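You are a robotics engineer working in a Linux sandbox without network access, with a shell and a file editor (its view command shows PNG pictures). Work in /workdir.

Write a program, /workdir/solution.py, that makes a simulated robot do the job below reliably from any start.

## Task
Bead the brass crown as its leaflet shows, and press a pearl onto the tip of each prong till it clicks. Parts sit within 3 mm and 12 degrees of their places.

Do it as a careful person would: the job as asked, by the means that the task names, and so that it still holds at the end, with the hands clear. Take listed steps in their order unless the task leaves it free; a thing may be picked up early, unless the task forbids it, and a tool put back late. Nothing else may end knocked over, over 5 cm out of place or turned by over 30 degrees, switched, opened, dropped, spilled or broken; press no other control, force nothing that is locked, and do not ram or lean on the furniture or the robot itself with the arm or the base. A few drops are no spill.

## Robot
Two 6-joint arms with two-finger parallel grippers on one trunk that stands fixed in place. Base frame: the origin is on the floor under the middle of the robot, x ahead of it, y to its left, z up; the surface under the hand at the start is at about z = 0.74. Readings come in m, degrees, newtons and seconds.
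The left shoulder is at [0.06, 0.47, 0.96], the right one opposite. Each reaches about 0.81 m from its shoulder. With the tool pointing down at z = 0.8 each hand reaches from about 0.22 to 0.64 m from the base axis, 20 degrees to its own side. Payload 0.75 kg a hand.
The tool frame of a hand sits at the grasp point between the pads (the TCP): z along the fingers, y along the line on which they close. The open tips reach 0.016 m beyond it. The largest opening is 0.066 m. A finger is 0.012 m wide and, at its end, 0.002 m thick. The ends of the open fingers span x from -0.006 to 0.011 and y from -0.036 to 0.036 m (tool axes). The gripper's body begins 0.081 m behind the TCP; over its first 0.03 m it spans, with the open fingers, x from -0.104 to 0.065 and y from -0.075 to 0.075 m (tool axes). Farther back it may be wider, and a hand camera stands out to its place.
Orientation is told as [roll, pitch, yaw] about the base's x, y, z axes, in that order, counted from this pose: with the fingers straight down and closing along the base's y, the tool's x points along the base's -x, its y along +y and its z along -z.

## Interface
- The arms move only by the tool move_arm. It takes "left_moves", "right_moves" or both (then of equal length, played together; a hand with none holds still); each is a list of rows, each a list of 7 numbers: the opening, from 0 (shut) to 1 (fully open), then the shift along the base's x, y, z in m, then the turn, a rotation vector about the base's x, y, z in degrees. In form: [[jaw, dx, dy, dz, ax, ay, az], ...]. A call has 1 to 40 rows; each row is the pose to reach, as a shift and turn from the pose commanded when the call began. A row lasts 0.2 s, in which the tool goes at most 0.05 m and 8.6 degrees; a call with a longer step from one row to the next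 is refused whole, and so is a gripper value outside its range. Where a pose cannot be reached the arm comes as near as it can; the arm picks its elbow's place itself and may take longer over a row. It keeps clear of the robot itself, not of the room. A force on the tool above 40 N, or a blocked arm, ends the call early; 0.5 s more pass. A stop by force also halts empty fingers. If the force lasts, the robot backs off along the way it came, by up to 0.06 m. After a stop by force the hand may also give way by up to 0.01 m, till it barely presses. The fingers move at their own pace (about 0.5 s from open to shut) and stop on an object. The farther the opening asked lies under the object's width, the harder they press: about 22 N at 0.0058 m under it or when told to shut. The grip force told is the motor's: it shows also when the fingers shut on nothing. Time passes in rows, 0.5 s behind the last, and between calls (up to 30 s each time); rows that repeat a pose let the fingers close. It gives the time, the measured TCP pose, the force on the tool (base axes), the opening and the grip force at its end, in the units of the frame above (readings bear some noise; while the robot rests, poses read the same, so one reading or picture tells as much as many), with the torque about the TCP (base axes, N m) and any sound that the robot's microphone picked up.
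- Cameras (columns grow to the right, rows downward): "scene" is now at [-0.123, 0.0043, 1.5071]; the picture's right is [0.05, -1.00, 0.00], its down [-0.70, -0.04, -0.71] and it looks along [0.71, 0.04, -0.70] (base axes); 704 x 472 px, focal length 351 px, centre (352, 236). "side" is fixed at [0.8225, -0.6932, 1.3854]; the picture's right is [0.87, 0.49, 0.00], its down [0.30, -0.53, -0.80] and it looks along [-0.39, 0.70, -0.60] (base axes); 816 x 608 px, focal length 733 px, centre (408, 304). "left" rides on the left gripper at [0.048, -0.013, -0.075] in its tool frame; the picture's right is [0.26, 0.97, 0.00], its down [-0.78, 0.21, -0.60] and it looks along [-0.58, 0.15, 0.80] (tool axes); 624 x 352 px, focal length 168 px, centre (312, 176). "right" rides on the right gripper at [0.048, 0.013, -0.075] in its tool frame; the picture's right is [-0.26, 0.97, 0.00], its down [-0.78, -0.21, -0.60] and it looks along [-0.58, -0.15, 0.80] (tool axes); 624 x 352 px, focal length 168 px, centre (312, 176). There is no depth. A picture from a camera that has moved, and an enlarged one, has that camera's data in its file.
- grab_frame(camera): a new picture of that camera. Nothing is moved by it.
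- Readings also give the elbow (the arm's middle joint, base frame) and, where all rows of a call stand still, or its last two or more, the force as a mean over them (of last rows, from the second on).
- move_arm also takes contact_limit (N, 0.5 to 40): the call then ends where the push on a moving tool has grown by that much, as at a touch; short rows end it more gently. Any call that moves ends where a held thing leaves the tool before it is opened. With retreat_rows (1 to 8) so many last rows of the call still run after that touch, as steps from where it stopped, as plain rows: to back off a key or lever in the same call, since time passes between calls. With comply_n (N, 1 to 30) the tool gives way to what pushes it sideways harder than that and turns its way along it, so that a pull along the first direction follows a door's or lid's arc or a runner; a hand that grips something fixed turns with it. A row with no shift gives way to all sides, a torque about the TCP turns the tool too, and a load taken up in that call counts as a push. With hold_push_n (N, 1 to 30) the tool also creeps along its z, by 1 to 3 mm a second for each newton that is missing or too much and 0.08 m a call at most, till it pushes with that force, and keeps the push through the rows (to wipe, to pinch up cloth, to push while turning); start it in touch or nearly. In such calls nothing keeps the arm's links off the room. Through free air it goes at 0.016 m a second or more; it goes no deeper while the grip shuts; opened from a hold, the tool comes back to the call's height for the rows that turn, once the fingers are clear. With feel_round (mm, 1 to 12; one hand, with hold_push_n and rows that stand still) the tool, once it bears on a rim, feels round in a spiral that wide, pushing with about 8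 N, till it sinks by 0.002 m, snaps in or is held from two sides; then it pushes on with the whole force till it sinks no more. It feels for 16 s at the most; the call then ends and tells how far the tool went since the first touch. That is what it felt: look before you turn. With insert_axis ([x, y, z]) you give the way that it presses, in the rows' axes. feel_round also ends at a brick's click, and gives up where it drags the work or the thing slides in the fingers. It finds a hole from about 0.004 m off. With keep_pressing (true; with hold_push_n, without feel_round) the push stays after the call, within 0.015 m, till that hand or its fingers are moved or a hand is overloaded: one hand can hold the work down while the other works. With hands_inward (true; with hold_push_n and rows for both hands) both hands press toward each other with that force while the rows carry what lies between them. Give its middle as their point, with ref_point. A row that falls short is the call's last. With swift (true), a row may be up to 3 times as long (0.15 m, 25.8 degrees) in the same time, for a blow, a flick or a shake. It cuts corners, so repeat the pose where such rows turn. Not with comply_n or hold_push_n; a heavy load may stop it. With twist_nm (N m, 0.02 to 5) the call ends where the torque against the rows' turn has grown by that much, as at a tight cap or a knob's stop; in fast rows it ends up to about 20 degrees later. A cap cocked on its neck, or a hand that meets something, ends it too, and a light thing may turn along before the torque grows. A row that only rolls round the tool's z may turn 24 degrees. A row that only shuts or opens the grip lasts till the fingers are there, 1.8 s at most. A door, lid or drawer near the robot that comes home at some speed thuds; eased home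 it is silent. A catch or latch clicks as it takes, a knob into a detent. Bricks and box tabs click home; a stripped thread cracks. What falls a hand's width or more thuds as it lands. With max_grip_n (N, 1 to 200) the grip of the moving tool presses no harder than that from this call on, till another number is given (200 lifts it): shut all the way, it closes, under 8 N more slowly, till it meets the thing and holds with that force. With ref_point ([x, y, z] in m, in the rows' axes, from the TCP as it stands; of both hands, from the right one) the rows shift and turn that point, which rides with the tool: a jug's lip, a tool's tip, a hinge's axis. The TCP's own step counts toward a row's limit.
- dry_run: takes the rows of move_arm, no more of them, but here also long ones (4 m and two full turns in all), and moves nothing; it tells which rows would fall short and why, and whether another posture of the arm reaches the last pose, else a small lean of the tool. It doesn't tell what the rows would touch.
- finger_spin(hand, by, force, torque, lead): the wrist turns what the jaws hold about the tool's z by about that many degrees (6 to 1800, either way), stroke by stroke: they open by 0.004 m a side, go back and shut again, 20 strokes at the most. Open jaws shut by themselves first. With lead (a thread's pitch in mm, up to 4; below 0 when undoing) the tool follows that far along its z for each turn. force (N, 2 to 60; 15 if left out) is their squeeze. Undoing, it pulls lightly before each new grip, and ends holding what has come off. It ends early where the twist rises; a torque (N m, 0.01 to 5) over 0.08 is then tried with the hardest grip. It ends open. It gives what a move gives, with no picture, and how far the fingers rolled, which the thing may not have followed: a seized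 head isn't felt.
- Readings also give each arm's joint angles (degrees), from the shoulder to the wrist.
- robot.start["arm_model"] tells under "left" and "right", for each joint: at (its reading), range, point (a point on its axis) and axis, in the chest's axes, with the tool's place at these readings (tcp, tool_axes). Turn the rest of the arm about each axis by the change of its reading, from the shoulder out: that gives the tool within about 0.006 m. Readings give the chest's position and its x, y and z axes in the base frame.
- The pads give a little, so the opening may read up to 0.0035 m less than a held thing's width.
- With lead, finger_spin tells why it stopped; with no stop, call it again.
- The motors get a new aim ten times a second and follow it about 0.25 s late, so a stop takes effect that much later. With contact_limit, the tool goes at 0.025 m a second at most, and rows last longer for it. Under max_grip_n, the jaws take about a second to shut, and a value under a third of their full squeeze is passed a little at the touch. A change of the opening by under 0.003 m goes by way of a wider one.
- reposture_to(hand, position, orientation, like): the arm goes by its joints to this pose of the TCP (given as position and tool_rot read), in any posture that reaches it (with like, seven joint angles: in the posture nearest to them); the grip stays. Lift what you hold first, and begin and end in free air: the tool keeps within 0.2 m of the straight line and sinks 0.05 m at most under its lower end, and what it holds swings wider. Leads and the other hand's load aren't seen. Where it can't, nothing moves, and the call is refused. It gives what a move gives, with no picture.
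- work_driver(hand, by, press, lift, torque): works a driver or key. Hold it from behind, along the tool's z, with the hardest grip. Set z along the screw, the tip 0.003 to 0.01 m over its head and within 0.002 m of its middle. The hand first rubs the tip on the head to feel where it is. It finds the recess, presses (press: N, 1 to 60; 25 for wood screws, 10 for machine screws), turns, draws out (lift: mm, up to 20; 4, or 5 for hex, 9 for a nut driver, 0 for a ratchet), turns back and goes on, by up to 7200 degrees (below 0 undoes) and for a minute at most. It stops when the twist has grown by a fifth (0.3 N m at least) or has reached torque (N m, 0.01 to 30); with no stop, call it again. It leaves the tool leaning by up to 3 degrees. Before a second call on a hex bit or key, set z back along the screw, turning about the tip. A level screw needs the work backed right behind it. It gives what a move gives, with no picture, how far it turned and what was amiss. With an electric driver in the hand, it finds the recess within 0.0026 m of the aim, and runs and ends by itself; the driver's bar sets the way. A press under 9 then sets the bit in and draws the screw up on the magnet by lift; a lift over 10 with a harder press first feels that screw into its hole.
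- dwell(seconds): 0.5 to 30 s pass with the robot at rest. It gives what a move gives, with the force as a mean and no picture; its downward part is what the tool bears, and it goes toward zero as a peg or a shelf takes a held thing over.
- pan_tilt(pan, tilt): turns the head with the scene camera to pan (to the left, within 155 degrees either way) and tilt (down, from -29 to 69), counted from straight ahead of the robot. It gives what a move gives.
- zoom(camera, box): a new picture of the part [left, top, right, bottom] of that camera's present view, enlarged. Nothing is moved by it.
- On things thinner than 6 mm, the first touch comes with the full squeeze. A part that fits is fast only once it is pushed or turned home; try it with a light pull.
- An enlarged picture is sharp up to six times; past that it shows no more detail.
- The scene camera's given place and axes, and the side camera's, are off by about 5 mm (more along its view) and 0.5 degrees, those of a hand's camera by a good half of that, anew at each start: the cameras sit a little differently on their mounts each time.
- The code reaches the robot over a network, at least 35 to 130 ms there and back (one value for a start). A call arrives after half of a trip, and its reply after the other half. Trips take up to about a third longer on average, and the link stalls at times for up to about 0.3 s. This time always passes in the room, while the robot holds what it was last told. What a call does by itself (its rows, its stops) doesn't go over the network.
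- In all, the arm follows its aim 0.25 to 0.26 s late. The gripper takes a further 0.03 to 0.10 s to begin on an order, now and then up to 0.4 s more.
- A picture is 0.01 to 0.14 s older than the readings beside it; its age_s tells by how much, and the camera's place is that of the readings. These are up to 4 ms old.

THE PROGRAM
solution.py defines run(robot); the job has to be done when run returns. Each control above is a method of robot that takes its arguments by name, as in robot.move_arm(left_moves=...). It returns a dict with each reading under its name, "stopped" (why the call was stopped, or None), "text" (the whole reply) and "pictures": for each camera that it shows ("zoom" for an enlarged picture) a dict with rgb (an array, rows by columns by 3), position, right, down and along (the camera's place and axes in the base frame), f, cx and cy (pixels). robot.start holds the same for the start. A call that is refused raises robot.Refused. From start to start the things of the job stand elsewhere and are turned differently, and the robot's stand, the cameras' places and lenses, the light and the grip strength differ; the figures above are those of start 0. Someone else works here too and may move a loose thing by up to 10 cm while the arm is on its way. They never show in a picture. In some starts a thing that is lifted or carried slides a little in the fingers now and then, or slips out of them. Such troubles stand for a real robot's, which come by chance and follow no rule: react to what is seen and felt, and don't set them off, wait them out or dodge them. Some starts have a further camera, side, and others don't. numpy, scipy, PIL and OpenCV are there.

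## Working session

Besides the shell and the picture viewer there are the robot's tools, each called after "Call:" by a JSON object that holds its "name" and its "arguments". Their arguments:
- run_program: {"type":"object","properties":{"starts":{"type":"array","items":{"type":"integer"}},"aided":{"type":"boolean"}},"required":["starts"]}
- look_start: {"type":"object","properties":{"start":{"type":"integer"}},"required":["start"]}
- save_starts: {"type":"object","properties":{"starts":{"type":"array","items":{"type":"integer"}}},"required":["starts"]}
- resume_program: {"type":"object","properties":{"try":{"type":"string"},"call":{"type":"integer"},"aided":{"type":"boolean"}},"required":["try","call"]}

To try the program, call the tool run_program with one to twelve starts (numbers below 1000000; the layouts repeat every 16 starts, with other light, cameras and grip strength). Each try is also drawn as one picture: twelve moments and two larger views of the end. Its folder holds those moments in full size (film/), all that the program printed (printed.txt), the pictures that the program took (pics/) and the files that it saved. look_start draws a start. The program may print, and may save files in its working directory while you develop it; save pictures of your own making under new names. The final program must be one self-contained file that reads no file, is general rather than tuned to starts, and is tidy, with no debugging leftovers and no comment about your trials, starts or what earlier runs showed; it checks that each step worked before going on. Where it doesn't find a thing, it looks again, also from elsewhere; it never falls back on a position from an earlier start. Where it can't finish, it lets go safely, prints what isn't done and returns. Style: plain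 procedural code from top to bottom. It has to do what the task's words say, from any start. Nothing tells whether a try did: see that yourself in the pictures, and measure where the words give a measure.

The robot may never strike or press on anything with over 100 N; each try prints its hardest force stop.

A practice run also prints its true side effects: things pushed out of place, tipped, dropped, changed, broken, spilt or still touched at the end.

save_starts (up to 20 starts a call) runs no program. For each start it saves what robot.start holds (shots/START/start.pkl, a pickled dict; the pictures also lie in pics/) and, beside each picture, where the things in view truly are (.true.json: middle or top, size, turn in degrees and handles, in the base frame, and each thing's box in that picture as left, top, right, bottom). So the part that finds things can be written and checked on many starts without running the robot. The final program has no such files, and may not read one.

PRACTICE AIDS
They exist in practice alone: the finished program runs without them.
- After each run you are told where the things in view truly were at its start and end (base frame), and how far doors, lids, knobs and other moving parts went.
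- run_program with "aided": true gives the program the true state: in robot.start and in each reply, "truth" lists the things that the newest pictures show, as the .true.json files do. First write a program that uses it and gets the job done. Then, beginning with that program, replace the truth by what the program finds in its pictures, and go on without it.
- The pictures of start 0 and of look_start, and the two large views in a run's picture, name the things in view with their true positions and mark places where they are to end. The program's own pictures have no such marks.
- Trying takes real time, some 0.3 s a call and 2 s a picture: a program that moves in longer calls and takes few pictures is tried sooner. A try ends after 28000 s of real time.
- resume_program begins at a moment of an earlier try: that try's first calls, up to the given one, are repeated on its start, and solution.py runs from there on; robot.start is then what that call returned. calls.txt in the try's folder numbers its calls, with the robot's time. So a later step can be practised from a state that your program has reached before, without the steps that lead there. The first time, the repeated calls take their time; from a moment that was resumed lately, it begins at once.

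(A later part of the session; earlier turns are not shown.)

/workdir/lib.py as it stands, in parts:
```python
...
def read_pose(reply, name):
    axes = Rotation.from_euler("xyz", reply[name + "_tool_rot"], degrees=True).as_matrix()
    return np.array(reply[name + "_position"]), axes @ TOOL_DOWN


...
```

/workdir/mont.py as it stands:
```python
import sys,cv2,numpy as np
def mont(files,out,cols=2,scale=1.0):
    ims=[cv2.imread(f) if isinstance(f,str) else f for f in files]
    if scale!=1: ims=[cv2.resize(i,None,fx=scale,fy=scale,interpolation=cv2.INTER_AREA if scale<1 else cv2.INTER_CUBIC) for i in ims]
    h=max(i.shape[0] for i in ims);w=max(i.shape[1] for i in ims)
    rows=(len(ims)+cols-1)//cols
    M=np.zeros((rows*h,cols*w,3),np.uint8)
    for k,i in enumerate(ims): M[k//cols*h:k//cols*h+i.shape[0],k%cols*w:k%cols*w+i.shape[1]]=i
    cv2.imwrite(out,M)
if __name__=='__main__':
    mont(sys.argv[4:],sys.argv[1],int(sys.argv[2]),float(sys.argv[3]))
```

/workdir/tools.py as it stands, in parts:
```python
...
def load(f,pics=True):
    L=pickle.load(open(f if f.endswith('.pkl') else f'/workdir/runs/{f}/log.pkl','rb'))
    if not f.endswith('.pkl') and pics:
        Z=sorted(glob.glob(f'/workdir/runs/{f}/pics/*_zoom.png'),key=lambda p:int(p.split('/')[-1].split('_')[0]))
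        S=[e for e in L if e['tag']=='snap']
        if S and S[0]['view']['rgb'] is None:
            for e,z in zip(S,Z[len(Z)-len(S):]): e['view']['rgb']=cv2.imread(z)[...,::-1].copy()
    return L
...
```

Call:
{"name": "run_program", "arguments": {"starts": [17,18,19,20,22,23,24,25,27,28,29,31], "aided": true}}

```text
start 17: the program ran to its end; ended at 863 s after 474 calls; force stops 0; side effects: none; picture: runs/016_start17/film.png
truly, at the start (base frame, m): blue crown bead middle [0.443, 0.0, 0.747], turned -33.0 degrees; green crown bead middle [0.461, 0.233, 0.747], turned -12.0 degrees; red crown bead middle [0.349, -0.014, 0.749], turned 34.0 degrees; green crown bead middle [0.625, 0.233, 0.753], turned 29.0 degrees; red crown bead middle [0.711, 0.217, 0.749], turned -167.0 degrees; yellow crown bead middle [0.405, -0.043, 0.745], turned -97.0 degrees; red crown bead middle [0.351, 0.092, 0.749], turned -162.0 degrees; green crown bead middle [0.489, 0.352, 0.747], turned 40.0 degrees; blue crown bead middle [0.363, 0.281, 0.747], turned 117.0 degrees; pearl middle [0.451, -0.342, 0.747], turned -137.0 degrees; pearl middle [0.404, -0.259, 0.747], turned 87.0 degrees; pearl middle [0.445, -0.045, 0.747], turned 18.0 degrees; pearl middle [0.515, -0.229, 0.753], turned 89.0 degrees; pearl middle [0.645, -0.41, 0.747], turned 67.0 degrees; pearl middle [0.348, -0.225, 0.747], turned -60.0 degrees; pearl middle [0.547, -0.361, 0.753], turned 21.0 degrees
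truly, at the end (base frame, m): blue crown bead middle [0.556, -0.124, 0.789], turned -40.0 degrees; green crown bead middle [0.492, -0.049, 0.789], turned -22.0 degrees; red crown bead middle [0.5, -0.084, 0.791], turned 16.0 degrees; green crown bead middle [0.523, 0.013, 0.789], turned -3.0 degrees; red crown bead middle [0.5, -0.014, 0.791], turned 166.0 degrees; yellow crown bead middle [0.492, -0.049, 0.821], turned -100.0 degrees; red crown bead middle [0.492, -0.049, 0.806], turned -157.0 degrees; green crown bead middle [0.523, -0.111, 0.789], turned 8.0 degrees; blue crown bead middle [0.556, 0.026, 0.789], turned 100.0 degrees; pearl middle [0.5, -0.083, 0.809], turned -115.0 degrees; pearl middle [0.523, -0.11, 0.805], turned 96.0 degrees; pearl middle [0.557, 0.026, 0.805], turned 28.0 degrees; pearl middle [0.524, 0.013, 0.805], turned 146.0 degrees; pearl middle [0.492, -0.049, 0.835], turned 107.0 degrees; pearl middle [0.556, -0.124, 0.805], turned -48.0 degrees; pearl middle [0.501, -0.014, 0.809], turned -8.0 degrees
  20 SETBACK 1 -1.8493
The crown is beaded and every pearl is pressed home.
wall 2431 cpu 134

start 18: the program ran to its end; ended at 1017 s after 560 calls; force stops 1, the hardest at 40 N; side effects: none; picture: runs/016_start18/film.png
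truly, at the start (base frame, m): blue crown bead middle [0.539, 0.266, 0.753], turned -148.0 degrees; green crown bead middle [0.519, 0.163, 0.747], turned -169.0 degrees; red crown bead middle [0.594, 0.435, 0.749], turned 157.0 degrees; green crown bead middle [0.623, 0.223, 0.754], turned -151.0 degrees; red crown bead middle [0.696, 0.369, 0.749], turned 105.0 degrees; yellow crown bead middle [0.538, 0.328, 0.751], turned -159.0 degrees; red crown bead middle [0.643, 0.429, 0.749], turned 33.0 degrees; green crown bead middle [0.438, 0.118, 0.747], turned 63.0 degrees; blue crown bead middle [0.386, 0.256, 0.747], turned -18.0 degrees; pearl middle [0.423, -0.166, 0.747], turned 80.0 degrees; pearl middle [0.514, -0.069, 0.747], turned -124.0 degrees; pearl middle [0.401, 0.01, 0.747], turned -123.0 degrees; pearl middle [0.365, -0.106, 0.747], turned -79.0 degrees; pearl middle [0.403, -0.28, 0.747], turned -26.0 degrees; pearl middle [0.545, -0.141, 0.753], turned -112.0 degrees; pearl middle [0.543, -0.23, 0.753], turned 58.0 degrees
truly, at the end (base frame, m): blue crown bead middle [0.558, 0.127, 0.789], turned -176.0 degrees; green crown bead middle [0.524, 0.114, 0.789], turned -134.0 degrees; red crown bead middle [0.501, 0.088, 0.791], turned 93.0 degrees; green crown bead middle [0.521, -0.01, 0.789], turned 134.0 degrees; red crown bead middle [0.499, 0.018, 0.791], turned 53.0 degrees; yellow crown bead middle [0.492, 0.053, 0.821], turned 158.0 degrees; red crown bead middle [0.492, 0.053, 0.806], turned -9.0 degrees; green crown bead middle [0.492, 0.053, 0.789], turned 74.0 degrees; blue crown bead middle [0.554, -0.023, 0.789], turned -67.0 degrees; pearl middle [0.555, -0.024, 0.804], turned 61.0 degrees; pearl middle [0.558, 0.126, 0.805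], turned -89.0 degrees; pearl middle [0.522, -0.01, 0.805], turned -132.0 degrees; pearl middle [0.499, 0.018, 0.809], turned -83.0 degrees; pearl middle [0.492, 0.053, 0.835], turned 0.0 degrees; pearl middle [0.525, 0.113, 0.805], turned -111.0 degrees; pearl middle [0.501, 0.087, 0.809], turned 61.0 degrees
  46 SETBACK 1 -0.9824
 330 SETBACK 2 -0.6639
 409 NO CLICK True [1.2 -0.7 -7.8] [2.1 -0.2 1.9]
The crown is beaded and every pearl is pressed home.
wall 2719 cpu 159

start 19: the program ran to its end; ended at 842 s after 456 calls; force stops 0; side effects: none; picture: runs/016_start19/film.png
truly, at the start (base frame, m): blue crown bead middle [0.647, 0.241, 0.753], turned -137.0 degrees; green crown bead middle [0.445, 0.146, 0.747], turned -136.0 degrees; red crown bead middle [0.567, 0.411, 0.749], turned -164.0 degrees; green crown bead middle [0.432, 0.316, 0.747], turned 108.0 degrees; red crown bead middle [0.471, 0.437, 0.749], turned 74.0 degrees; yellow crown bead middle [0.645, 0.457, 0.745], turned 101.0 degrees; red crown bead middle [0.344, 0.327, 0.749], turned 165.0 degrees; green crown bead middle [0.461, 0.377, 0.747], turned -175.0 degrees; blue crown bead middle [0.43, 0.2, 0.747], turned 0.0 degrees; pearl middle [0.669, -0.227, 0.747], turned 143.0 degrees; pearl middle [0.394, 0.027, 0.747], turned -150.0 degrees; pearl middle [0.611, -0.353, 0.747], turned 118.0 degrees; pearl middle [0.504, -0.111, 0.753], turned 88.0 degrees; pearl middle [0.41, -0.228, 0.747], turned -169.0 degrees; pearl middle [0.415, -0.315, 0.747], turned 5.0 degrees; pearl middle [0.626, -0.146, 0.753], turned 2.0 degrees
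truly, at the end (base frame, m): blue crown bead middle [0.556, -0.025, 0.789], turned 170.0 degrees; green crown bead middle [0.523, -0.012, 0.789], turned -155.0 degrees; red crown bead middle [0.491, 0.049, 0.806], turned 179.0 degrees; green crown bead middle [0.522, 0.111, 0.789], turned 94.0 degrees; red crown bead middle [0.499, 0.084, 0.791], turned 34.0 degrees; yellow crown bead middle [0.491, 0.049, 0.821], turned 61.0 degrees; red crown bead middle [0.5, 0.015, 0.791], turned 104.0 degrees; green crown bead middle [0.491, 0.049, 0.789], turned 162.0 degrees; blue crown bead middle [0.555, 0.125, 0.789], turned -5.0 degrees; pearl middle [0.557, -0.025, 0.805], turned 180.0 degrees; pearl middle [0.555, 0.125, 0.805], turned -133.0 degrees; pearl middle [0.492, 0.049, 0.835], turned 156.0 degrees; pearl middle [0.523, 0.111, 0.805], turned 142.0 degrees; pearl middle [0.524, -0.012, 0.805], turned -158.0 degrees; pearl middle [0.5, 0.015, 0.809], turned 29.0 degrees; pearl middle [0.5, 0.084, 0.809], turned 64.0 degrees
The crown is beaded and every pearl is pressed home.
wall 2306 cpu 129

start 20: the program ran to its end; ended at 874 s after 484 calls; force stops 0; side effects: none; picture: runs/016_start20/film.png
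truly, at the start (base frame, m): blue crown bead middle [0.499, 0.174, 0.747], turned 69.0 degrees; green crown bead middle [0.424, 0.329, 0.747], turned 102.0 degrees; red crown bead middle [0.623, 0.293, 0.755], turned 107.0 degrees; green crown bead middle [0.614, 0.168, 0.747], turned -81.0 degrees; red crown bead middle [0.441, 0.269, 0.749], turned 154.0 degrees; yellow crown bead middle [0.474, 0.487, 0.745], turned 117.0 degrees; red crown bead middle [0.691, 0.364, 0.749], turned 143.0 degrees; green crown bead middle [0.396, 0.227, 0.747], turned -44.0 degrees; blue crown bead middle [0.617, 0.474, 0.747], turned 114.0 degrees; pearl middle [0.461, -0.084, 0.747], turned 122.0 degrees; pearl middle [0.435, -0.234, 0.747], turned 52.0 degrees; pearl middle [0.568, -0.25, 0.753], turned 125.0 degrees; pearl middle [0.409, -0.34, 0.747], turned 1.0 degrees; pearl middle [0.366, -0.268, 0.747], turned -128.0 degrees; pearl middle [0.506, -0.147, 0.753], turned 17.0 degrees; pearl middle [0.374, 0.024, 0.747], turned 27.0 degrees
truly, at the end (base frame, m): blue crown bead middle [0.555, -0.024, 0.789], turned 102.0 degrees; green crown bead middle [0.491, 0.051, 0.789], turned 84.0 degrees; red crown bead middle [0.491, 0.05, 0.806], turned 90.0 degrees; green crown bead middle [0.522, -0.011, 0.789], turned -82.0 degrees; red crown bead middle [0.499, 0.016, 0.791], turned 121.0 degrees; yellow crown bead middle [0.491, 0.051, 0.821], turned 65.0 degrees; red crown bead middle [0.499, 0.085, 0.791], turned 108.0 degrees; green crown bead middle [0.522, 0.112, 0.789], turned -45.0 degrees; blue crown bead middle [0.555, 0.125, 0.789], turned 70.0 degrees; pearl middle [0.523, 0.112, 0.805], turned 137.0 degrees; pearl middle [0.555, -0.024, 0.805], turned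 71.0 degrees; pearl middle [0.522, -0.011, 0.805], turned 147.0 degrees; pearl middle [0.491, 0.051, 0.835], turned 31.0 degrees; pearl middle [0.499, 0.016, 0.809], turned -113.0 degrees; pearl middle [0.499, 0.085, 0.809], turned 74.0 degrees; pearl middle [0.555, 0.126, 0.805], turned 45.0 degrees
 234 SETBACK 1 0.6316
The crown is beaded and every pearl is pressed home.
wall 2300 cpu 138

start 22: the program ran to its end; ended at 848 s after 470 calls; force stops 0; side effects: none; picture: runs/016_start22/film.png
truly, at the start (base frame, m): blue crown bead middle [0.631, 0.228, 0.753], turned -58.0 degrees; green crown bead middle [0.388, 0.101, 0.747], turned 159.0 degrees; red crown bead middle [0.533, 0.228, 0.755], turned -101.0 degrees; green crown bead middle [0.461, 0.121, 0.747], turned 29.0 degrees; red crown bead middle [0.65, 0.098, 0.755], turned 40.0 degrees; yellow crown bead middle [0.414, 0.187, 0.745], turned -31.0 degrees; red crown bead middle [0.533, 0.123, 0.755], turned -166.0 degrees; green crown bead middle [0.401, -0.076, 0.747], turned 176.0 degrees; blue crown bead middle [0.539, 0.365, 0.747], turned 151.0 degrees; pearl middle [0.682, -0.264, 0.747], turned -44.0 degrees; pearl middle [0.429, -0.442, 0.747], turned -37.0 degrees; pearl middle [0.628, -0.314, 0.753], turned -64.0 degrees; pearl middle [0.507, -0.243, 0.753], turned 87.0 degrees; pearl middle [0.406, -0.005, 0.747], turned 63.0 degrees; pearl middle [0.4, -0.336, 0.747], turned 162.0 degrees; pearl middle [0.438, -0.366, 0.747], turned 159.0 degrees
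truly, at the end (base frame, m): blue crown bead middle [0.553, -0.124, 0.789], turned -112.0 degrees; green crown bead middle [0.525, 0.014, 0.789], turned 161.0 degrees; red crown bead middle [0.501, -0.013, 0.791], turned -124.0 degrees; green crown bead middle [0.491, -0.047, 0.789], turned 29.0 degrees; red crown bead middle [0.492, -0.047, 0.806], turned 21.0 degrees; yellow crown bead middle [0.492, -0.047, 0.821], turned -50.0 degrees; red crown bead middle [0.498, -0.082, 0.791], turned 150.0 degrees; green crown bead middle [0.52, -0.11, 0.789], turned 166.0 degrees; blue crown bead middle [0.558, 0.026, 0.789], turned 143.0 degrees; pearl middle [0.553, -0.124, 0.805], turned -12.0 degrees; pearl middle [0.492, -0.047, 0.835], turned 2.0 degrees; pearl middle [0.525, 0.013, 0.805], turned -8.0 degrees; pearl middle [0.501, -0.013, 0.809], turned 144.0 degrees; pearl middle [0.558, 0.026, 0.805], turned 75.0 degrees; pearl middle [0.521, -0.11, 0.805], turned -180.0 degrees; pearl middle [0.499, -0.082, 0.809], turned -174.0 degrees
The crown is beaded and every pearl is pressed home.
wall 2242 cpu 126

start 23: the program ran to its end; ended at 946 s after 521 calls; force stops 0; side effects: none; picture: runs/016_start23/film.png
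truly, at the start (base frame, m): blue crown bead middle [0.526, 0.347, 0.747], turned 178.0 degrees; red crown bead middle [0.625, 0.12, 0.755], turned -40.0 degrees; green crown bead middle [0.36, 0.122, 0.747], turned 147.0 degrees; red crown bead middle [0.531, 0.071, 0.749], turned -161.0 degrees; yellow crown bead middle [0.431, 0.192, 0.745], turned -35.0 degrees; red crown bead middle [0.631, 0.18, 0.755], turned -45.0 degrees; green crown bead middle [0.446, 0.118, 0.747], turned -44.0 degrees; blue crown bead middle [0.678, 0.285, 0.747], turned -77.0 degrees; pearl middle [0.616, -0.363, 0.753], turned 69.0 degrees; pearl middle [0.419, 0.059, 0.747], turned 61.0 degrees; pearl middle [0.508, -0.279, 0.753], turned -116.0 degrees; pearl middle [0.421, -0.028, 0.747], turned -127.0 degrees; pearl middle [0.409, -0.246, 0.747], turned 49.0 degrees; pearl middle [0.529, -0.448, 0.747], turned -97.0 degrees; pearl middle [0.445, -0.104, 0.747], turned 64.0 degrees; brass crown middle [0.568, -0.05, 0.796], turned -90.0 degrees
truly, at the end (base frame, m): blue crown bead middle [0.559, 0.023, 0.789], turned 147.0 degrees; green crown bead middle [0.52, -0.112, 0.789], turned 116.0 degrees; red crown bead middle [0.502, -0.015, 0.791], turned -67.0 degrees; green crown bead middle [0.492, -0.049, 0.789], turned 151.0 degrees; red crown bead middle [0.492, -0.049, 0.806], turned -127.0 degrees; yellow crown bead middle [0.492, -0.049, 0.821], turned -48.0 degrees; red crown bead middle [0.499, -0.084, 0.791], turned -106.0 degrees; green crown bead middle [0.526, 0.011, 0.789], turned -47.0 degrees; blue crown bead middle [0.553, -0.126, 0.789], turned -137.0 degrees; pearl middle [0.499, -0.084, 0.809], turned 102.0 degrees; pearl middle [0.559, 0.023, 0.805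], turned 69.0 degrees; pearl middle [0.553, -0.127, 0.805], turned -77.0 degrees; pearl middle [0.525, 0.011, 0.805], turned -115.0 degrees; pearl middle [0.521, -0.112, 0.805], turned 53.0 degrees; pearl middle [0.492, -0.05, 0.835], turned -61.0 degrees; pearl middle [0.502, -0.015, 0.808], turned 52.0 degrees
 194 SETBACK 1 30.6366
 408 SETBACK 2 -0.0939
 488 NO CLICK True [-0.0 0.6 -7.4] [1.6 -0.0 1.7]
The crown is beaded and every pearl is pressed home.
wall 2563 cpu 150

start 24: the program ran to its end; ended at 961 s after 524 calls; force stops 0; side effects: none; picture: runs/016_start24/film.png
truly, at the start (base frame, m): blue crown bead middle [0.664, 0.264, 0.747], turned 135.0 degrees; green crown bead middle [0.362, 0.22, 0.747], turned 166.0 degrees; red crown bead middle [0.521, 0.297, 0.755], turned 75.0 degrees; green crown bead middle [0.439, 0.162, 0.747], turned -133.0 degrees; red crown bead middle [0.633, 0.119, 0.749], turned 39.0 degrees; yellow crown bead middle [0.467, 0.267, 0.745], turned -75.0 degrees; red crown bead middle [0.562, 0.229, 0.755], turned 61.0 degrees; green crown bead middle [0.617, 0.379, 0.747], turned -129.0 degrees; blue crown bead middle [0.572, 0.384, 0.747], turned 163.0 degrees; pearl middle [0.477, -0.12, 0.747], turned -17.0 degrees; pearl middle [0.437, 0.027, 0.747], turned -40.0 degrees; pearl middle [0.61, -0.189, 0.753], turned -177.0 degrees; pearl middle [0.434, -0.102, 0.747], turned -56.0 degrees; pearl middle [0.386, -0.029, 0.747], turned 170.0 degrees; pearl middle [0.498, -0.342, 0.753], turned -62.0 degrees; pearl middle [0.616, -0.131, 0.747], turned -144.0 degrees
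truly, at the end (base frame, m): blue crown bead middle [0.557, -0.076, 0.789], turned 82.0 degrees; green crown bead middle [0.519, 0.06, 0.789], turned 170.0 degrees; red crown bead middle [0.5, -0.037, 0.791], turned -9.0 degrees; green crown bead middle [0.524, -0.063, 0.789], turned -158.0 degrees; red crown bead middle [0.49, -0.003, 0.806], turned -8.0 degrees; yellow crown bead middle [0.491, -0.003, 0.821], turned -94.0 degrees; red crown bead middle [0.498, 0.032, 0.791], turned 36.0 degrees; green crown bead middle [0.49, -0.003, 0.789], turned -161.0 degrees; blue crown bead middle [0.552, 0.075, 0.789], turned 141.0 degrees; pearl middle [0.491, -0.003, 0.835], turned -15.0 degrees; pearl middle [0.557, -0.076, 0.805], turned -41.0 degrees; pearl middle [0.52, 0.06, 0.805], turned -164.0 degrees; pearl middle [0.5, -0.037, 0.809], turned -55.0 degrees; pearl middle [0.524, -0.063, 0.805], turned 157.0 degrees; pearl middle [0.498, 0.032, 0.809], turned -89.0 degrees; pearl middle [0.552, 0.075, 0.805], turned -141.0 degrees
 388 SETBACK 1 5.3873
The crown is beaded and every pearl is pressed home.
wall 2469 cpu 156

start 25: the program ran to its end; ended at 984 s after 533 calls; force stops 0; side effects: none; picture: runs/016_start25/film.png
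truly, at the start (base frame, m): blue crown bead middle [0.442, 0.151, 0.747], turned -79.0 degrees; green crown bead middle [0.393, 0.227, 0.747], turned 106.0 degrees; red crown bead middle [0.545, 0.221, 0.755], turned -111.0 degrees; green crown bead middle [0.468, 0.278, 0.747], turned -58.0 degrees; red crown bead middle [0.407, 0.289, 0.749], turned 99.0 degrees; yellow crown bead middle [0.668, 0.249, 0.745], turned 99.0 degrees; red crown bead middle [0.563, 0.398, 0.749], turned -73.0 degrees; green crown bead middle [0.52, 0.389, 0.747], turned 28.0 degrees; blue crown bead middle [0.604, 0.172, 0.753], turned 102.0 degrees; pearl middle [0.413, -0.26, 0.747], turned -106.0 degrees; pearl middle [0.642, -0.328, 0.753], turned -137.0 degrees; pearl middle [0.427, 0.006, 0.747], turned 132.0 degrees; pearl middle [0.519, -0.244, 0.753], turned 149.0 degrees; pearl middle [0.666, -0.271, 0.747], turned 7.0 degrees; pearl middle [0.436, -0.149, 0.747], turned 169.0 degrees; pearl middle [0.634, -0.283, 0.753], turned -103.0 degrees
truly, at the end (base frame, m): blue crown bead middle [0.557, -0.073, 0.789], turned -105.0 degrees; green crown bead middle [0.524, -0.06, 0.789], turned 76.0 degrees; red crown bead middle [0.492, 0.002, 0.806], turned -129.0 degrees; green crown bead middle [0.523, 0.063, 0.789], turned -73.0 degrees; red crown bead middle [0.501, -0.033, 0.791], turned 57.0 degrees; yellow crown bead middle [0.492, 0.002, 0.821], turned 63.0 degrees; red crown bead middle [0.5, 0.036, 0.791], turned -110.0 degrees; green crown bead middle [0.492, 0.002, 0.789], turned -2.0 degrees; blue crown bead middle [0.556, 0.077, 0.789], turned 84.0 degrees; pearl middle [0.501, -0.033, 0.809], turned -91.0 degrees; pearl middle [0.524, 0.063, 0.805],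 turned -74.0 degrees; pearl middle [0.557, -0.073, 0.805], turned 124.0 degrees; pearl middle [0.556, 0.077, 0.805], turned -148.0 degrees; pearl middle [0.501, 0.036, 0.809], turned 65.0 degrees; pearl middle [0.524, -0.06, 0.805], turned 172.0 degrees; pearl middle [0.492, 0.002, 0.835], turned -64.0 degrees
 258 SETBACK 1 7.7763
The crown is beaded and every pearl is pressed home.
wall 2475 cpu 150

start 27: the program ran to its end; ended at 909 s after 508 calls; force stops 0; side effects: none; picture: runs/016_start27/film.png
truly, at the start (base frame, m): blue crown bead middle [0.505, 0.251, 0.753], turned 165.0 degrees; green crown bead middle [0.543, 0.143, 0.753], turned 104.0 degrees; red crown bead middle [0.642, 0.323, 0.749], turned -122.0 degrees; green crown bead middle [0.709, 0.22, 0.747], turned 26.0 degrees; red crown bead middle [0.507, 0.178, 0.755], turned -85.0 degrees; yellow crown bead middle [0.53, 0.08, 0.745], turned 28.0 degrees; red crown bead middle [0.452, 0.113, 0.749], turned -41.0 degrees; green crown bead middle [0.579, 0.164, 0.753], turned 126.0 degrees; blue crown bead middle [0.558, 0.355, 0.747], turned -89.0 degrees; pearl middle [0.456, 0.073, 0.747], turned 4.0 degrees; pearl middle [0.582, -0.207, 0.753], turned -47.0 degrees; pearl middle [0.364, -0.285, 0.747], turned 86.0 degrees; pearl middle [0.518, -0.332, 0.753], turned -119.0 degrees; pearl middle [0.663, -0.268, 0.747], turned 67.0 degrees; pearl middle [0.401, -0.097, 0.747], turned -70.0 degrees; pearl middle [0.406, -0.25, 0.747], turned -83.0 degrees
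truly, at the end (base frame, m): blue crown bead middle [0.553, -0.124, 0.789], turned 101.0 degrees; green crown bead middle [0.491, -0.047, 0.789], turned 111.0 degrees; red crown bead middle [0.501, -0.013, 0.791], turned -158.0 degrees; green crown bead middle [0.525, 0.013, 0.789], turned -1.0 degrees; red crown bead middle [0.491, -0.046, 0.806], turned -133.0 degrees; yellow crown bead middle [0.491, -0.047, 0.821], turned 62.0 degrees; red crown bead middle [0.498, -0.082, 0.791], turned -61.0 degrees; green crown bead middle [0.52, -0.11, 0.789], turned 67.0 degrees; blue crown bead middle [0.558, 0.026, 0.789], turned -118.0 degrees; pearl middle [0.558, 0.026, 0.805], turned 8.0 degrees; pearl middle [0.525, 0.013, 0.805], turned -74.0 degrees; pearl middle [0.498, -0.082, 0.809], turned 98.0 degrees; pearl middle [0.491, -0.047, 0.835], turned -78.0 degrees; pearl middle [0.501, -0.013, 0.809], turned 118.0 degrees; pearl middle [0.553, -0.124, 0.804], turned -62.0 degrees; pearl middle [0.52, -0.109, 0.805], turned -77.0 degrees
 384 NO CLICK True [0.7 0.1 -7.9] [1.5 -0.1 0.7]
 456 SETBACK 1 inf
 461 SETBACK 2 inf
The crown is beaded and every pearl is pressed home.
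wall 2607 cpu 156

start 28: the program ran to its end; ended at 861 s after 484 calls; force stops 0; side effects: none; picture: runs/016_start28/film.png
truly, at the start (base frame, m): green crown bead middle [0.686, 0.271, 0.747], turned 170.0 degrees; red crown bead middle [0.518, 0.274, 0.755], turned -63.0 degrees; green crown bead middle [0.421, 0.092, 0.747], turned -33.0 degrees; red crown bead middle [0.428, 0.018, 0.749], turned 119.0 degrees; yellow crown bead middle [0.36, 0.281, 0.745], turned -55.0 degrees; red crown bead middle [0.411, -0.089, 0.749], turned 101.0 degrees; green crown bead middle [0.483, 0.229, 0.747], turned 153.0 degrees; blue crown bead middle [0.572, 0.371, 0.747], turned 28.0 degrees; pearl middle [0.431, -0.224, 0.747], turned -136.0 degrees; pearl middle [0.578, -0.458, 0.747], turned -175.0 degrees; pearl middle [0.689, -0.288, 0.747], turned -176.0 degrees; pearl middle [0.514, -0.326, 0.753], turned 56.0 degrees; pearl middle [0.406, -0.023, 0.747], turned 103.0 degrees; pearl middle [0.621, -0.363, 0.753], turned -73.0 degrees; pearl middle [0.438, -0.266, 0.747], turned -38.0 degrees; brass crown middle [0.568, -0.05, 0.796], turned -90.0 degrees
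truly, at the end (base frame, m): blue crown bead middle [0.555, -0.124, 0.789], turned -138.0 degrees; green crown bead middle [0.492, -0.048, 0.789], turned 143.0 degrees; red crown bead middle [0.492, -0.048, 0.806], turned -15.0 degrees; green crown bead middle [0.524, 0.013, 0.789], turned -33.0 degrees; red crown bead middle [0.501, -0.013, 0.791], turned 122.0 degrees; yellow crown bead middle [0.492, -0.048, 0.821], turned -73.0 degrees; red crown bead middle [0.5, -0.083, 0.791], turned 92.0 degrees; green crown bead middle [0.523, -0.11, 0.789], turned 88.0 degrees; blue crown bead middle [0.557, 0.026, 0.789], turned -8.0 degrees; pearl middle [0.525, 0.013, 0.805], turned -103.0 degrees; pearl middle [0.492, -0.047, 0.835], turned -117.0 degrees; pearl middle [0.5, -0.083, 0.809], turned -151.0 degrees; pearl middle [0.555, -0.124, 0.805], turned 103.0 degrees; pearl middle [0.558, 0.026, 0.805], turned 116.0 degrees; pearl middle [0.501, -0.014, 0.809], turned -3.0 degrees; pearl middle [0.523, -0.11, 0.805], turned -28.0 degrees
 299 NO CLICK True [1.4 0.4 -7.8] [0.3 0.2 1.6]
The crown is beaded and every pearl is pressed home.
wall 2470 cpu 127

start 29: the program ran to its end; ended at 923 s after 487 calls; force stops 0; side effects: none; picture: runs/016_start29/film.png
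truly, at the start (base frame, m): blue crown bead middle [0.613, 0.332, 0.747], turned 60.0 degrees; green crown bead middle [0.655, 0.369, 0.747], turned -18.0 degrees; red crown bead middle [0.423, 0.092, 0.749], turned 166.0 degrees; green crown bead middle [0.575, 0.337, 0.747], turned 130.0 degrees; red crown bead middle [0.517, 0.159, 0.755], turned 157.0 degrees; yellow crown bead middle [0.462, 0.158, 0.745], turned -13.0 degrees; red crown bead middle [0.551, 0.073, 0.749], turned 29.0 degrees; green crown bead middle [0.619, 0.116, 0.753], turned 63.0 degrees; blue crown bead middle [0.412, -0.171, 0.747], turned -79.0 degrees; pearl middle [0.385, -0.311, 0.747], turned 1.0 degrees; pearl middle [0.527, -0.317, 0.753], turned 124.0 degrees; pearl middle [0.327, -0.226, 0.747], turned -135.0 degrees; pearl middle [0.529, -0.242, 0.753], turned 164.0 degrees; pearl middle [0.412, -0.216, 0.747], turned -128.0 degrees; pearl middle [0.58, -0.463, 0.747], turned -10.0 degrees; pearl middle [0.548, -0.183, 0.753], turned 16.0 degrees
truly, at the end (base frame, m): blue crown bead middle [0.561, 0.027, 0.789], turned 16.0 degrees; green crown bead middle [0.493, -0.044, 0.789], turned -54.0 degrees; red crown bead middle [0.503, -0.01, 0.791], turned 163.0 degrees; green crown bead middle [0.527, 0.015, 0.789], turned 98.0 degrees; red crown bead middle [0.498, -0.079, 0.791], turned 81.0 degrees; yellow crown bead middle [0.492, -0.044, 0.821], turned -28.0 degrees; red crown bead middle [0.492, -0.044, 0.806], turned 59.0 degrees; green crown bead middle [0.519, -0.108, 0.789], turned 70.0 degrees; blue crown bead middle [0.551, -0.123, 0.789], turned -80.0 degrees; pearl middle [0.498, -0.079, 0.809], turned 14.0 degrees; pearl middle [0.561, 0.026, 0.805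], turned -173.0 degrees; pearl middle [0.519, -0.108, 0.805], turned -139.0 degrees; pearl middle [0.528, 0.015, 0.805], turned -149.0 degrees; pearl middle [0.551, -0.123, 0.805], turned -122.0 degrees; pearl middle [0.492, -0.044, 0.835], turned 31.0 degrees; pearl middle [0.503, -0.01, 0.809], turned 14.0 degrees
 403 SETBACK 1 7.3456
The crown is beaded and every pearl is pressed home.
wall 2423 cpu 150

start 31: the program ran to its end; ended at 957 s after 509 calls; force stops 0; side effects: none; picture: runs/016_start31/film.png
truly, at the start (base frame, m): blue crown bead middle [0.627, 0.201, 0.753], turned 136.0 degrees; green crown bead middle [0.634, 0.332, 0.753], turned -152.0 degrees; red crown bead middle [0.392, 0.193, 0.749], turned -83.0 degrees; green crown bead middle [0.645, 0.249, 0.753], turned -6.0 degrees; red crown bead middle [0.446, 0.353, 0.749], turned 90.0 degrees; yellow crown bead middle [0.432, 0.189, 0.745], turned -155.0 degrees; red crown bead middle [0.436, 0.252, 0.749], turned 82.0 degrees; green crown bead middle [0.65, 0.378, 0.747], turned -120.0 degrees; blue crown bead middle [0.474, 0.424, 0.747], turned -93.0 degrees; pearl middle [0.462, -0.068, 0.747], turned 49.0 degrees; pearl middle [0.532, -0.074, 0.747], turned 58.0 degrees; pearl middle [0.39, -0.134, 0.747], turned 98.0 degrees; pearl middle [0.508, -0.191, 0.753], turned -21.0 degrees; pearl middle [0.57, -0.114, 0.753], turned 165.0 degrees; pearl middle [0.4, -0.283, 0.747], turned -171.0 degrees; pearl middle [0.461, -0.339, 0.747], turned -87.0 degrees
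truly, at the end (base frame, m): blue crown bead middle [0.555, -0.024, 0.789], turned 113.0 degrees; green crown bead middle [0.523, 0.112, 0.789], turned 162.0 degrees; red crown bead middle [0.499, 0.016, 0.791], turned -102.0 degrees; green crown bead middle [0.491, 0.051, 0.789], turned -54.0 degrees; red crown bead middle [0.5, 0.085, 0.791], turned 67.0 degrees; yellow crown bead middle [0.491, 0.051, 0.821], turned -160.0 degrees; red crown bead middle [0.491, 0.051, 0.806], turned 68.0 degrees; green crown bead middle [0.522, -0.011, 0.789], turned -96.0 degrees; blue crown bead middle [0.556, 0.125, 0.789], turned -124.0 degrees; pearl middle [0.555, -0.025, 0.805], turned 49.0 degrees; pearl middle [0.5, 0.085, 0.809], turned 30.0 degrees; pearl middle [0.522, -0.011, 0.805], turned 96.0 degrees; pearl middle [0.523, 0.112, 0.805], turned 47.0 degrees; pearl middle [0.556, 0.126, 0.805], turned 158.0 degrees; pearl middle [0.5, 0.016, 0.809], turned -151.0 degrees; pearl middle [0.491, 0.051, 0.835], turned -55.0 degrees
The crown is beaded and every pearl is pressed home.
wall 2429 cpu 151
```

```bash
cd /workdir; cp -r src src_v2; for s in 17 18 20 23 24 25 27 29; do echo "== $s"; grep -B7 -A2 "SETBACK" runs/016_start$s/say.txt | cut -c1-190; done
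```

```text
== 17
   2 fingers left 109 120 [-0.6 0.7 -0.9]
   5 fingers right 93 117 [4.4 4.9 -0.7]
  13 survey pe87 pe84 pe81 pe80 pe80 pe79 pe78 gr74 pu71 bl70 re68 or66 gr65 re64 gr64 bl57 ye52 re50
  18 PLAN left green [483.5 357.7 740.0] 3 tilt 38 room 0.0275 0.0045
  20 SETBACK 1 -1.8493
  25 survey pe87 pe83 pe81 pe81 pe80 pe79 pe79 bl71 pu70 re67 gr66 gr66 or65 gr65 re64 ye57 bl54 re51
  25 PLAN left green [456.4 238.7 740.0] 3 tilt 38 room 0.0112 0.0044
== 18
  33 over [0.5 0.1 3.0] held [0.2 0.1 1.2]
  33 aligned [0.5 0.1 3.0]
  35 lowered [-0.5 0.1 -5.8] held [0.1 0.2 1.2]
  38 PLAN left green [622.7 222.8 746.0] 3 tilt 38 room 0.0049 0.0045
  40 see green [1.3 -1.5 -31.5]
  42 see green [1.1 0.6 -2.5]
  46 before grip [-1.5 1.1 -2.8]
  46 SETBACK 1 -0.9824
  51 survey pe83 pe82 pe78 pe78 pe77 pe76 pe76 bl67 gr67 pu64 bl63 gr62 re60 gr57 re57 or52
  51 PLAN left blue [538.4 265.3 746.0] 0 tilt 38 room 0.0059 0.0064
--
 316 PLAN right pearl [425.7 -166.0 740.0] 4 tilt 38 room 0.0275 0.0106
 318 see pearl [-6.3 -1.4 -34.1]
 320 see pearl [0.4 3.0 -23.7]
 322 see pearl [0.4 4.8 -23.4]
 324 see pearl [0.1 0.8 -23.6]
 326 see pearl [-1.7 -4.3 -2.1]
 330 before grip [-1.6 -1.9 -0.3]
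 330 SETBACK 2 -0.6639
 335 survey pe82 pe82 pe79 pe78 pe78 pe77 pu69 or64
 335 PLAN right pearl [367.2 -105.8 740.0] 4 tilt 38 room 0.0275 0.0106
== 20
 211 gap 0.0153
 215 over [1.9 -1.9 12.8] held [-1.4 0.1 1.3]
 222 over [-0.5 0.3 2.6] held [-1.6 0.1 1.2]
 222 aligned [-0.5 0.3 2.6]
 224 lowered [-0.5 0.1 -6.7] held [-1.7 0.1 1.1]
 232 survey pe84 pe82 pe81 pe81 pe80 pe77 pe75 re63 pu62 or58 ye56
 232 PLAN left red [623.1 295.1 746.0] 3 tilt 38 room 0.0037 0.0077
 234 SETBACK 1 0.6316
 239 survey pe83 pe82 pe82 pe81 pe79 pe79 pe73 pu66 re66 or59 ye57
 239 PLAN left red [561.2 278.2 746.0] 3 tilt 38 room 0.0050 0.0078
== 23
 179 over [0.4 -0.8 3.0] held [0.2 -0.4 1.2]
 180 aligned [0.5 -0.3 3.2]
 182 lowered [-0.5 -0.4 -5.8] held [0.1 -0.4 1.1]
 185 PLAN left green [625.2 67.5 740.0] [415.0 105.0 740.0] tilt 46 room -0.0021 0.0134
 188 see green [0.0 -1.0 -33.7]
 190 see green [-2.2 0.8 -3.6]
 194 before grip [-0.8 0.5 -2.9]
 194 SETBACK 1 30.6366
 199 survey pe87 pe85 pe81 pe78 pe77 pe77 pe77 pu74 or64 re62 ye59 gr54
 199 PLAN left green [625.3 67.5 740.0] [415.0 105.0 740.0] tilt 46 room -0.0023 0.0134
--
 395 aligned [0.2 -0.3 3.1]
 397 lowered [-0.9 0.2 -5.3] held [-0.8 0.3 0.7]
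 398 pressed snap [0.8, -0.8, 5.0]
 400 PLAN right pearl [439.7 -105.1 740.0] 6 tilt 38 room 0.0256 0.0063
 402 see pearl [1.4 0.5 -30.7]
 404 see pearl [-1.3 -1.4 -1.6]
 408 before grip [-0.9 -1.2 -1.5]
 408 SETBACK 2 -0.0939
 413 survey pe87 pe80 pe77 pe76 pu72 or60
 413 PLAN left pearl [413.9 58.5 740.0] 0 tilt 38 room 0.0275 0.0094
== 24
 368 gap 0.0144
 372 over [0.1 -6.2 6.9] held [0.6 0.0 1.7]
 377 over [-0.6 -0.5 2.5] held [0.6 -0.3 1.7]
 381 aligned [-0.1 0.2 2.9]
 383 lowered [-0.3 0.1 -6.0] held [0.6 -0.3 1.7]
 384 pressed snap [-9.0, -5.2, 5.7]
 386 PLAN right pearl [612.6 -129.8 740.0] [415.0 -105.0 740.0] tilt 28 room 0.0041 0.0443
 388 SETBACK 1 5.3873
 393 survey pe79 pe77 pe75 pu63 or52
 393 PLAN right pearl [562.9 -136.4 740.0] [415.0 -105.0 740.0] tilt 22 room 0.0047 0.0530
== 25
 240 lowered [0.2 0.0 -6.8] held [-0.1 -0.0 0.9]
 248 survey pe87 pe83 pe83 pe81 pe80 pe77 pu70 or64 ye53
 248 PLAN left yellow [660.0 241.5 740.0] [450.0 350.0 740.0] tilt 22 room 0.0030 0.0296
 250 see yellow [3.4 -6.4 -31.6]
 252 see yellow [0.6 -0.1 -21.9]
 254 see yellow [0.0 0.9 -2.0]
 258 before grip [-1.2 1.4 -0.6]
 258 SETBACK 1 7.7763
 263 survey pe86 pe82 pe82 pe82 pe80 pe77 pu69 or64 ye55 pe51
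 263 PLAN left yellow [661.6 241.6 740.0] [450.0 350.0 740.0] tilt 22 room 0.0032 0.0296
== 27
 436 before grip [0.2 0.5 0.2]
 437 gap 0.0140
 441 over [-2.1 -1.1 9.1] held [-0.3 -0.0 1.1]
 450 over [1.2 0.3 3.5] held [-0.3 -0.0 1.0]
 451 aligned [0.3 -0.0 3.1]
 453 lowered [0.5 -0.0 -6.4] held [-0.3 -0.1 1.0]
 454 pressed snap [-6.9, 6.8, 4.5]
 456 SETBACK 1 inf
 461 survey pu72 or69 ye38 ye38
 461 SETBACK 2 inf
 465 survey pu72 or68 pe63 ye37
 465 PLAN right pearl [660.7 -270.9 740.0] [415.0 -105.0 740.0] tilt 22 room -0.0006 0.0226
== 29
 387 gap 0.0142
 391 over [-1.6 1.3 10.9] held [-0.1 -0.1 1.6]
 395 over [-0.2 0.0 3.0] held [-0.0 -0.1 1.6]
 395 aligned [-0.2 0.0 3.0]
 397 lowered [-1.0 0.1 -4.9] held [-0.0 -0.2 1.7]
 398 pressed snap [2.3, -1.5, 6.5]
 400 PLAN right pearl [527.4 -245.0 746.0] [415.0 -105.0 740.0] tilt 22 room 0.0030 0.0249
 403 SETBACK 1 7.3456
 408 survey pe85 pe84 pu61 or60
 408 PLAN right pearl [536.1 -307.5 746.0] [380.0 -140.0 740.0] tilt 28 room 0.0065 0.0443
```

```bash
cd /workdir; for s in 18 23 27 28; do echo "== $s"; grep -B9 "NO CLICK" runs/016_start$s/say.txt | cut -c1-150; done; grep -h -A0 "stopped\|wrist drift" runs/016_start*/say.txt | cut -c1-200; grep -c "lowered \[" runs/016_start*/say.txt; cat runs/016_start*/say.txt | grep -c "aligned"
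```

```text
== 18
 396 over [0.0 -4.6 8.2] held [2.3 -0.0 2.1]
 401 over [-0.4 -0.0 2.8] held [2.3 -0.1 2.0]
 401 aligned [-0.4 -0.0 2.8]
 403 lowered [-0.5 -0.3 -5.9] held [2.1 -0.2 1.9]
 404 pressed  [-11.4, -10.2, 6.1]
 405 pressed  [2.6, 1.9, 7.9]
 406 pressed  [-6.8, -6.5, 9.9]
 407 pressed  [-11.2, -9.5, 13.3]
 408 pressed  [-9.3, -7.6, 15.1]
 409 NO CLICK True [1.2 -0.7 -7.8] [2.1 -0.2 1.9]
== 23
 474 over [-0.1 2.6 9.8] held [1.6 -0.3 1.7]
 479 over [-0.1 0.6 2.5] held [1.5 -0.0 1.6]
 480 aligned [-0.1 0.4 2.6]
 482 lowered [-1.1 0.5 -5.5] held [1.6 -0.0 1.7]
 483 pressed  [-0.7, 1.7, 5.7]
 484 pressed  [-4.7, 4.3, 9.0]
 485 pressed  [-6.0, 5.0, 11.2]
 486 pressed  [-10.1, 10.8, 13.3]
 487 pressed  [-8.2, 10.2, 17.3]
 488 NO CLICK True [-0.0 0.6 -7.4] [1.6 -0.0 1.7]
== 27
 373 over [-2.3 0.8 9.3] held [1.5 0.1 0.7]
 376 over [-0.3 -0.5 2.8] held [1.4 0.0 0.6]
 376 aligned [-0.3 -0.5 2.8]
 378 lowered [-0.7 0.3 -5.6] held [1.4 0.0 0.6]
 379 pressed  [2.2, 0.0, 5.2]
 380 pressed  [-2.9, -1.1, 10.1]
 381 pressed  [-7.2, -5.3, 10.5]
 382 pressed  [-1.9, -2.1, 14.4]
 383 pressed  [-10.3, -6.5, 17.9]
 384 NO CLICK True [0.7 0.1 -7.9] [1.5 -0.1 0.7]
== 28
 283 over [-2.4 0.6 8.2] held [0.8 0.1 1.9]
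 291 over [0.0 -0.1 3.0] held [0.8 0.2 1.9]
 291 aligned [0.0 -0.1 3.0]
 293 lowered [-0.2 0.2 -5.1] held [0.7 0.3 1.9]
 294 pressed  [-6.8, -6.6, 6.6]
 295 pressed  [-4.7, -4.0, 9.3]
 296 pressed  [-2.6, -2.5, 10.6]
 297 pressed  [-8.5, -6.9, 14.3]
 298 pressed  [-4.4, -3.4, 18.7]
 299 NO CLICK True [1.4 0.4 -7.8] [0.3 0.2 1.6]
 141 stopped: stopped in row 2 (left hand): the force on the tool passed its limit at 40 N (the readings are from after the stop); the commanded pose is now the measured one time: 253.7
--
 144 wrist drift [45535.6 23492.0 128703.2 41713.3 812.2 -37886.9] [45603.7 23181.4 128244.3 79417.4 747.8 -75620.9]
runs/016_start17/say.txt:16
runs/016_start18/say.txt:16
runs/016_start19/say.txt:16
runs/016_start20/say.txt:15
runs/016_start22/say.txt:16
runs/016_start23/say.txt:16
runs/016_start24/say.txt:16
runs/016_start25/say.txt:17
runs/016_start27/say.txt:16
runs/016_start28/say.txt:16
runs/016_start29/say.txt:16
runs/016_start31/say.txt:17
192
```

```bash
cd /workdir; cat > t26.py <<'E'
from tools import *
import sys
def trace(r,a,b):
    L=load(r,False)
    for e in L:
        if e['tag']=='call' and a<=e['n']<=b:
            R=e['r'];h=[k[:-6] for k in e['kw'] if k.endswith('_moves')]
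            P=[(t['centre'],t['tilt']) for t in R.get('truth') or [] if t['name']=='pearl' and t['centre'][2]>.79]
            print(e['n'],e['name'],R.get('time'),h and R[h[0]+'_position'],h and R[h[0]+'_force'],repr(R.get('heard')),[p for p in P if p[0][2] not in (.805,.809,.835,.804,.808) or len(P)<3] , R['text'][:100].replace('\n','|') if e['name']=='zoom' else '')
trace('016_start28',291,300);print();trace('016_start18',401,410);print();trace('016_start27',376,385);print();trace('016_start23',480,489);print();trace('016_start29',395,399)
E
python3 t26.py | cut -c1-260; grep -h "pressed\|clicked on" runs/016_start*/say.txt | awk '{print $2,$3}' | sed 's/\[.*//' | sort | uniq -c
```

```text
291 zoom None [] [] None [([0.492, -0.048, 0.845], 9)] 2.10 times; it has an f, cx and cy of its own
292 move_arm 539.9 [0.4874, -0.0489, 0.853] [0.8, 1.1, 4.0] None [([0.491, -0.048, 0.837], 9)] 
293 zoom None [] [] None [([0.491, -0.048, 0.837], 9)] 2.24 times; it has an f, cx and cy of its own
294 move_arm 541.5 [0.4872, -0.0489, 0.8503] [-6.8, -6.6, 6.6] None [([0.491, -0.048, 0.834], 9)] 
295 move_arm 542.7 [0.4873, -0.0486, 0.8502] [-4.7, -4.0, 9.3] None [([0.491, -0.048, 0.834], 9)] 
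296 move_arm 543.9 [0.4879, -0.0483, 0.8503] [-2.6, -2.5, 10.6] None [([0.492, -0.047, 0.834], 9)] 
297 move_arm 545.0 [0.4883, -0.0478, 0.8498] [-8.5, -6.9, 14.3] None [([0.492, -0.047, 0.834], 10)] 
298 move_arm 546.2 [0.4886, -0.0475, 0.8494] [-4.4, -3.4, 18.7] None [([0.492, -0.047, 0.834], 11)] 
299 zoom None [] [] None [([0.492, -0.047, 0.834], 10)] 2.24 times; it has an f, cx and cy of its own
300 move_arm 548.1 [0.486, -0.0504, 0.8379] [5.7, 6.6, -6.9] None [([0.492, -0.047, 0.835], 14)] 

401 zoom None [] [] None [([0.553, -0.026, 0.815], 10)] 2.30 times; it has an f, cx and cy of its own
402 move_arm 742.2 [0.5537, -0.0308, 0.8105] [-11.2, -9.1, 3.4] None [([0.553, -0.026, 0.806], 10)] 
403 zoom None [] [] None [([0.553, -0.026, 0.806], 10)] 2.48 times; it has an f, cx and cy of its own
404 move_arm 744.0 [0.5539, -0.0306, 0.8088] [-11.4, -10.2, 6.1] None [] 
405 move_arm 745.3 [0.5545, -0.0303, 0.8088] [2.6, 1.9, 7.9] None [] 
406 move_arm 746.6 [0.5548, -0.0303, 0.8087] [-6.8, -6.5, 9.9] None [] 
407 move_arm 747.8 [0.5554, -0.03, 0.8085] [-11.2, -9.5, 13.3] None [] 
408 move_arm 749.0 [0.556, -0.0293, 0.8085] [-9.3, -7.6, 15.1] None [] 
409 zoom None [] [] None [] 2.43 times; it has an f, cx and cy of its own
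410 move_arm 751.1 [0.5543, -0.0307, 0.7975] [9.9, 9.7, -7.4] None [] 

376 zoom None [] [] None [([0.553, -0.125, 0.815], 6)] 2.17 times; it has an f, cx and cy of its own
377 move_arm 674.1 [0.5516, -0.1276, 0.818] [-1.6, -1.0, 4.8] None [([0.552, -0.125, 0.806], 6)] 
378 zoom None [] [] None [([0.552, -0.125, 0.806], 6)] 2.38 times; it has an f, cx and cy of its own
379 move_arm 675.8 [0.552, -0.1275, 0.8158] [2.2, 0.0, 5.2] None [] 
380 move_arm 677.0 [0.5522, -0.1271, 0.8156] [-2.9, -1.1, 10.1] None [] 
381 move_arm 678.3 [0.5527, -0.1266, 0.8154] [-7.2, -5.3, 10.5] None [] 
382 move_arm 679.5 [0.553, -0.1264, 0.8154] [-1.9, -2.1, 14.4] None [] 
383 move_arm 680.6 [0.5532, -0.1264, 0.8154] [-10.3, -6.5, 17.9] None [] 
384 zoom None [] [] None [] 2.32 times; it has an f, cx and cy of its own
385 move_arm 682.4 [0.5498, -0.1277, 0.8065] [12.8, 6.9, -7.6] None [] 

480 move_arm 881.2 [0.4938, -0.0166, 0.8303] [-5.3, 5.7, -1.3] None [([0.501, -0.014, 0.818], 10)] 
481 move_arm 883.1 [0.4932, -0.0165, 0.8223] [-1.7, 1.0, 4.9] None [([0.5, -0.014, 0.81], 10)] 
482 zoom None [] [] None [([0.5, -0.014, 0.81], 10)] 3.18 times; it has an f, cx and cy of its own
483 move_arm 885.0 [0.4936, -0.0168, 0.8204] [-0.7, 1.7, 5.7] None [] 
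484 move_arm 886.3 [0.4936, -0.0168, 0.8204] [-4.7, 4.3, 9.0] None [] 
485 move_arm 887.5 [0.4937, -0.017, 0.8204] [-6.0, 5.0, 11.2] None [] 
486 move_arm 888.8 [0.4945, -0.0178, 0.8205] [-10.1, 10.8, 13.3] None [] 
487 move_arm 890.0 [0.4949, -0.0183, 0.8205] [-8.2, 10.2, 17.3] None [] 
488 zoom None [] [] None [] 3.11 times; it has an f, cx and cy of its own
489 move_arm 892.1 [0.4918, -0.0153, 0.806] [4.8, -6.1, -6.5] None [] 

395 zoom None [] [] None [([0.561, 0.025, 0.815], 0)] 1.85 times; it has an f, cx and cy of its own
396 move_arm 735.9 [0.5519, 0.0195, 0.8186] [-0.7, -0.1, 3.3] None [([0.561, 0.026, 0.807], 0)] 
397 zoom None [] [] None [([0.561, 0.026, 0.807], 0)] 1.99 times; it has an f, cx and cy of its own
398 move_arm 737.6 [0.552, 0.0192, 0.8164] [2.3, -1.5, 6.5] 'snap' [] 
399 move_arm 739.0 [0.5522, 0.0187, 0.8159] [7.9, -8.3, -1.4] None [] 
      2 clicked on
     26 pressed 
     78 pressed snap
```

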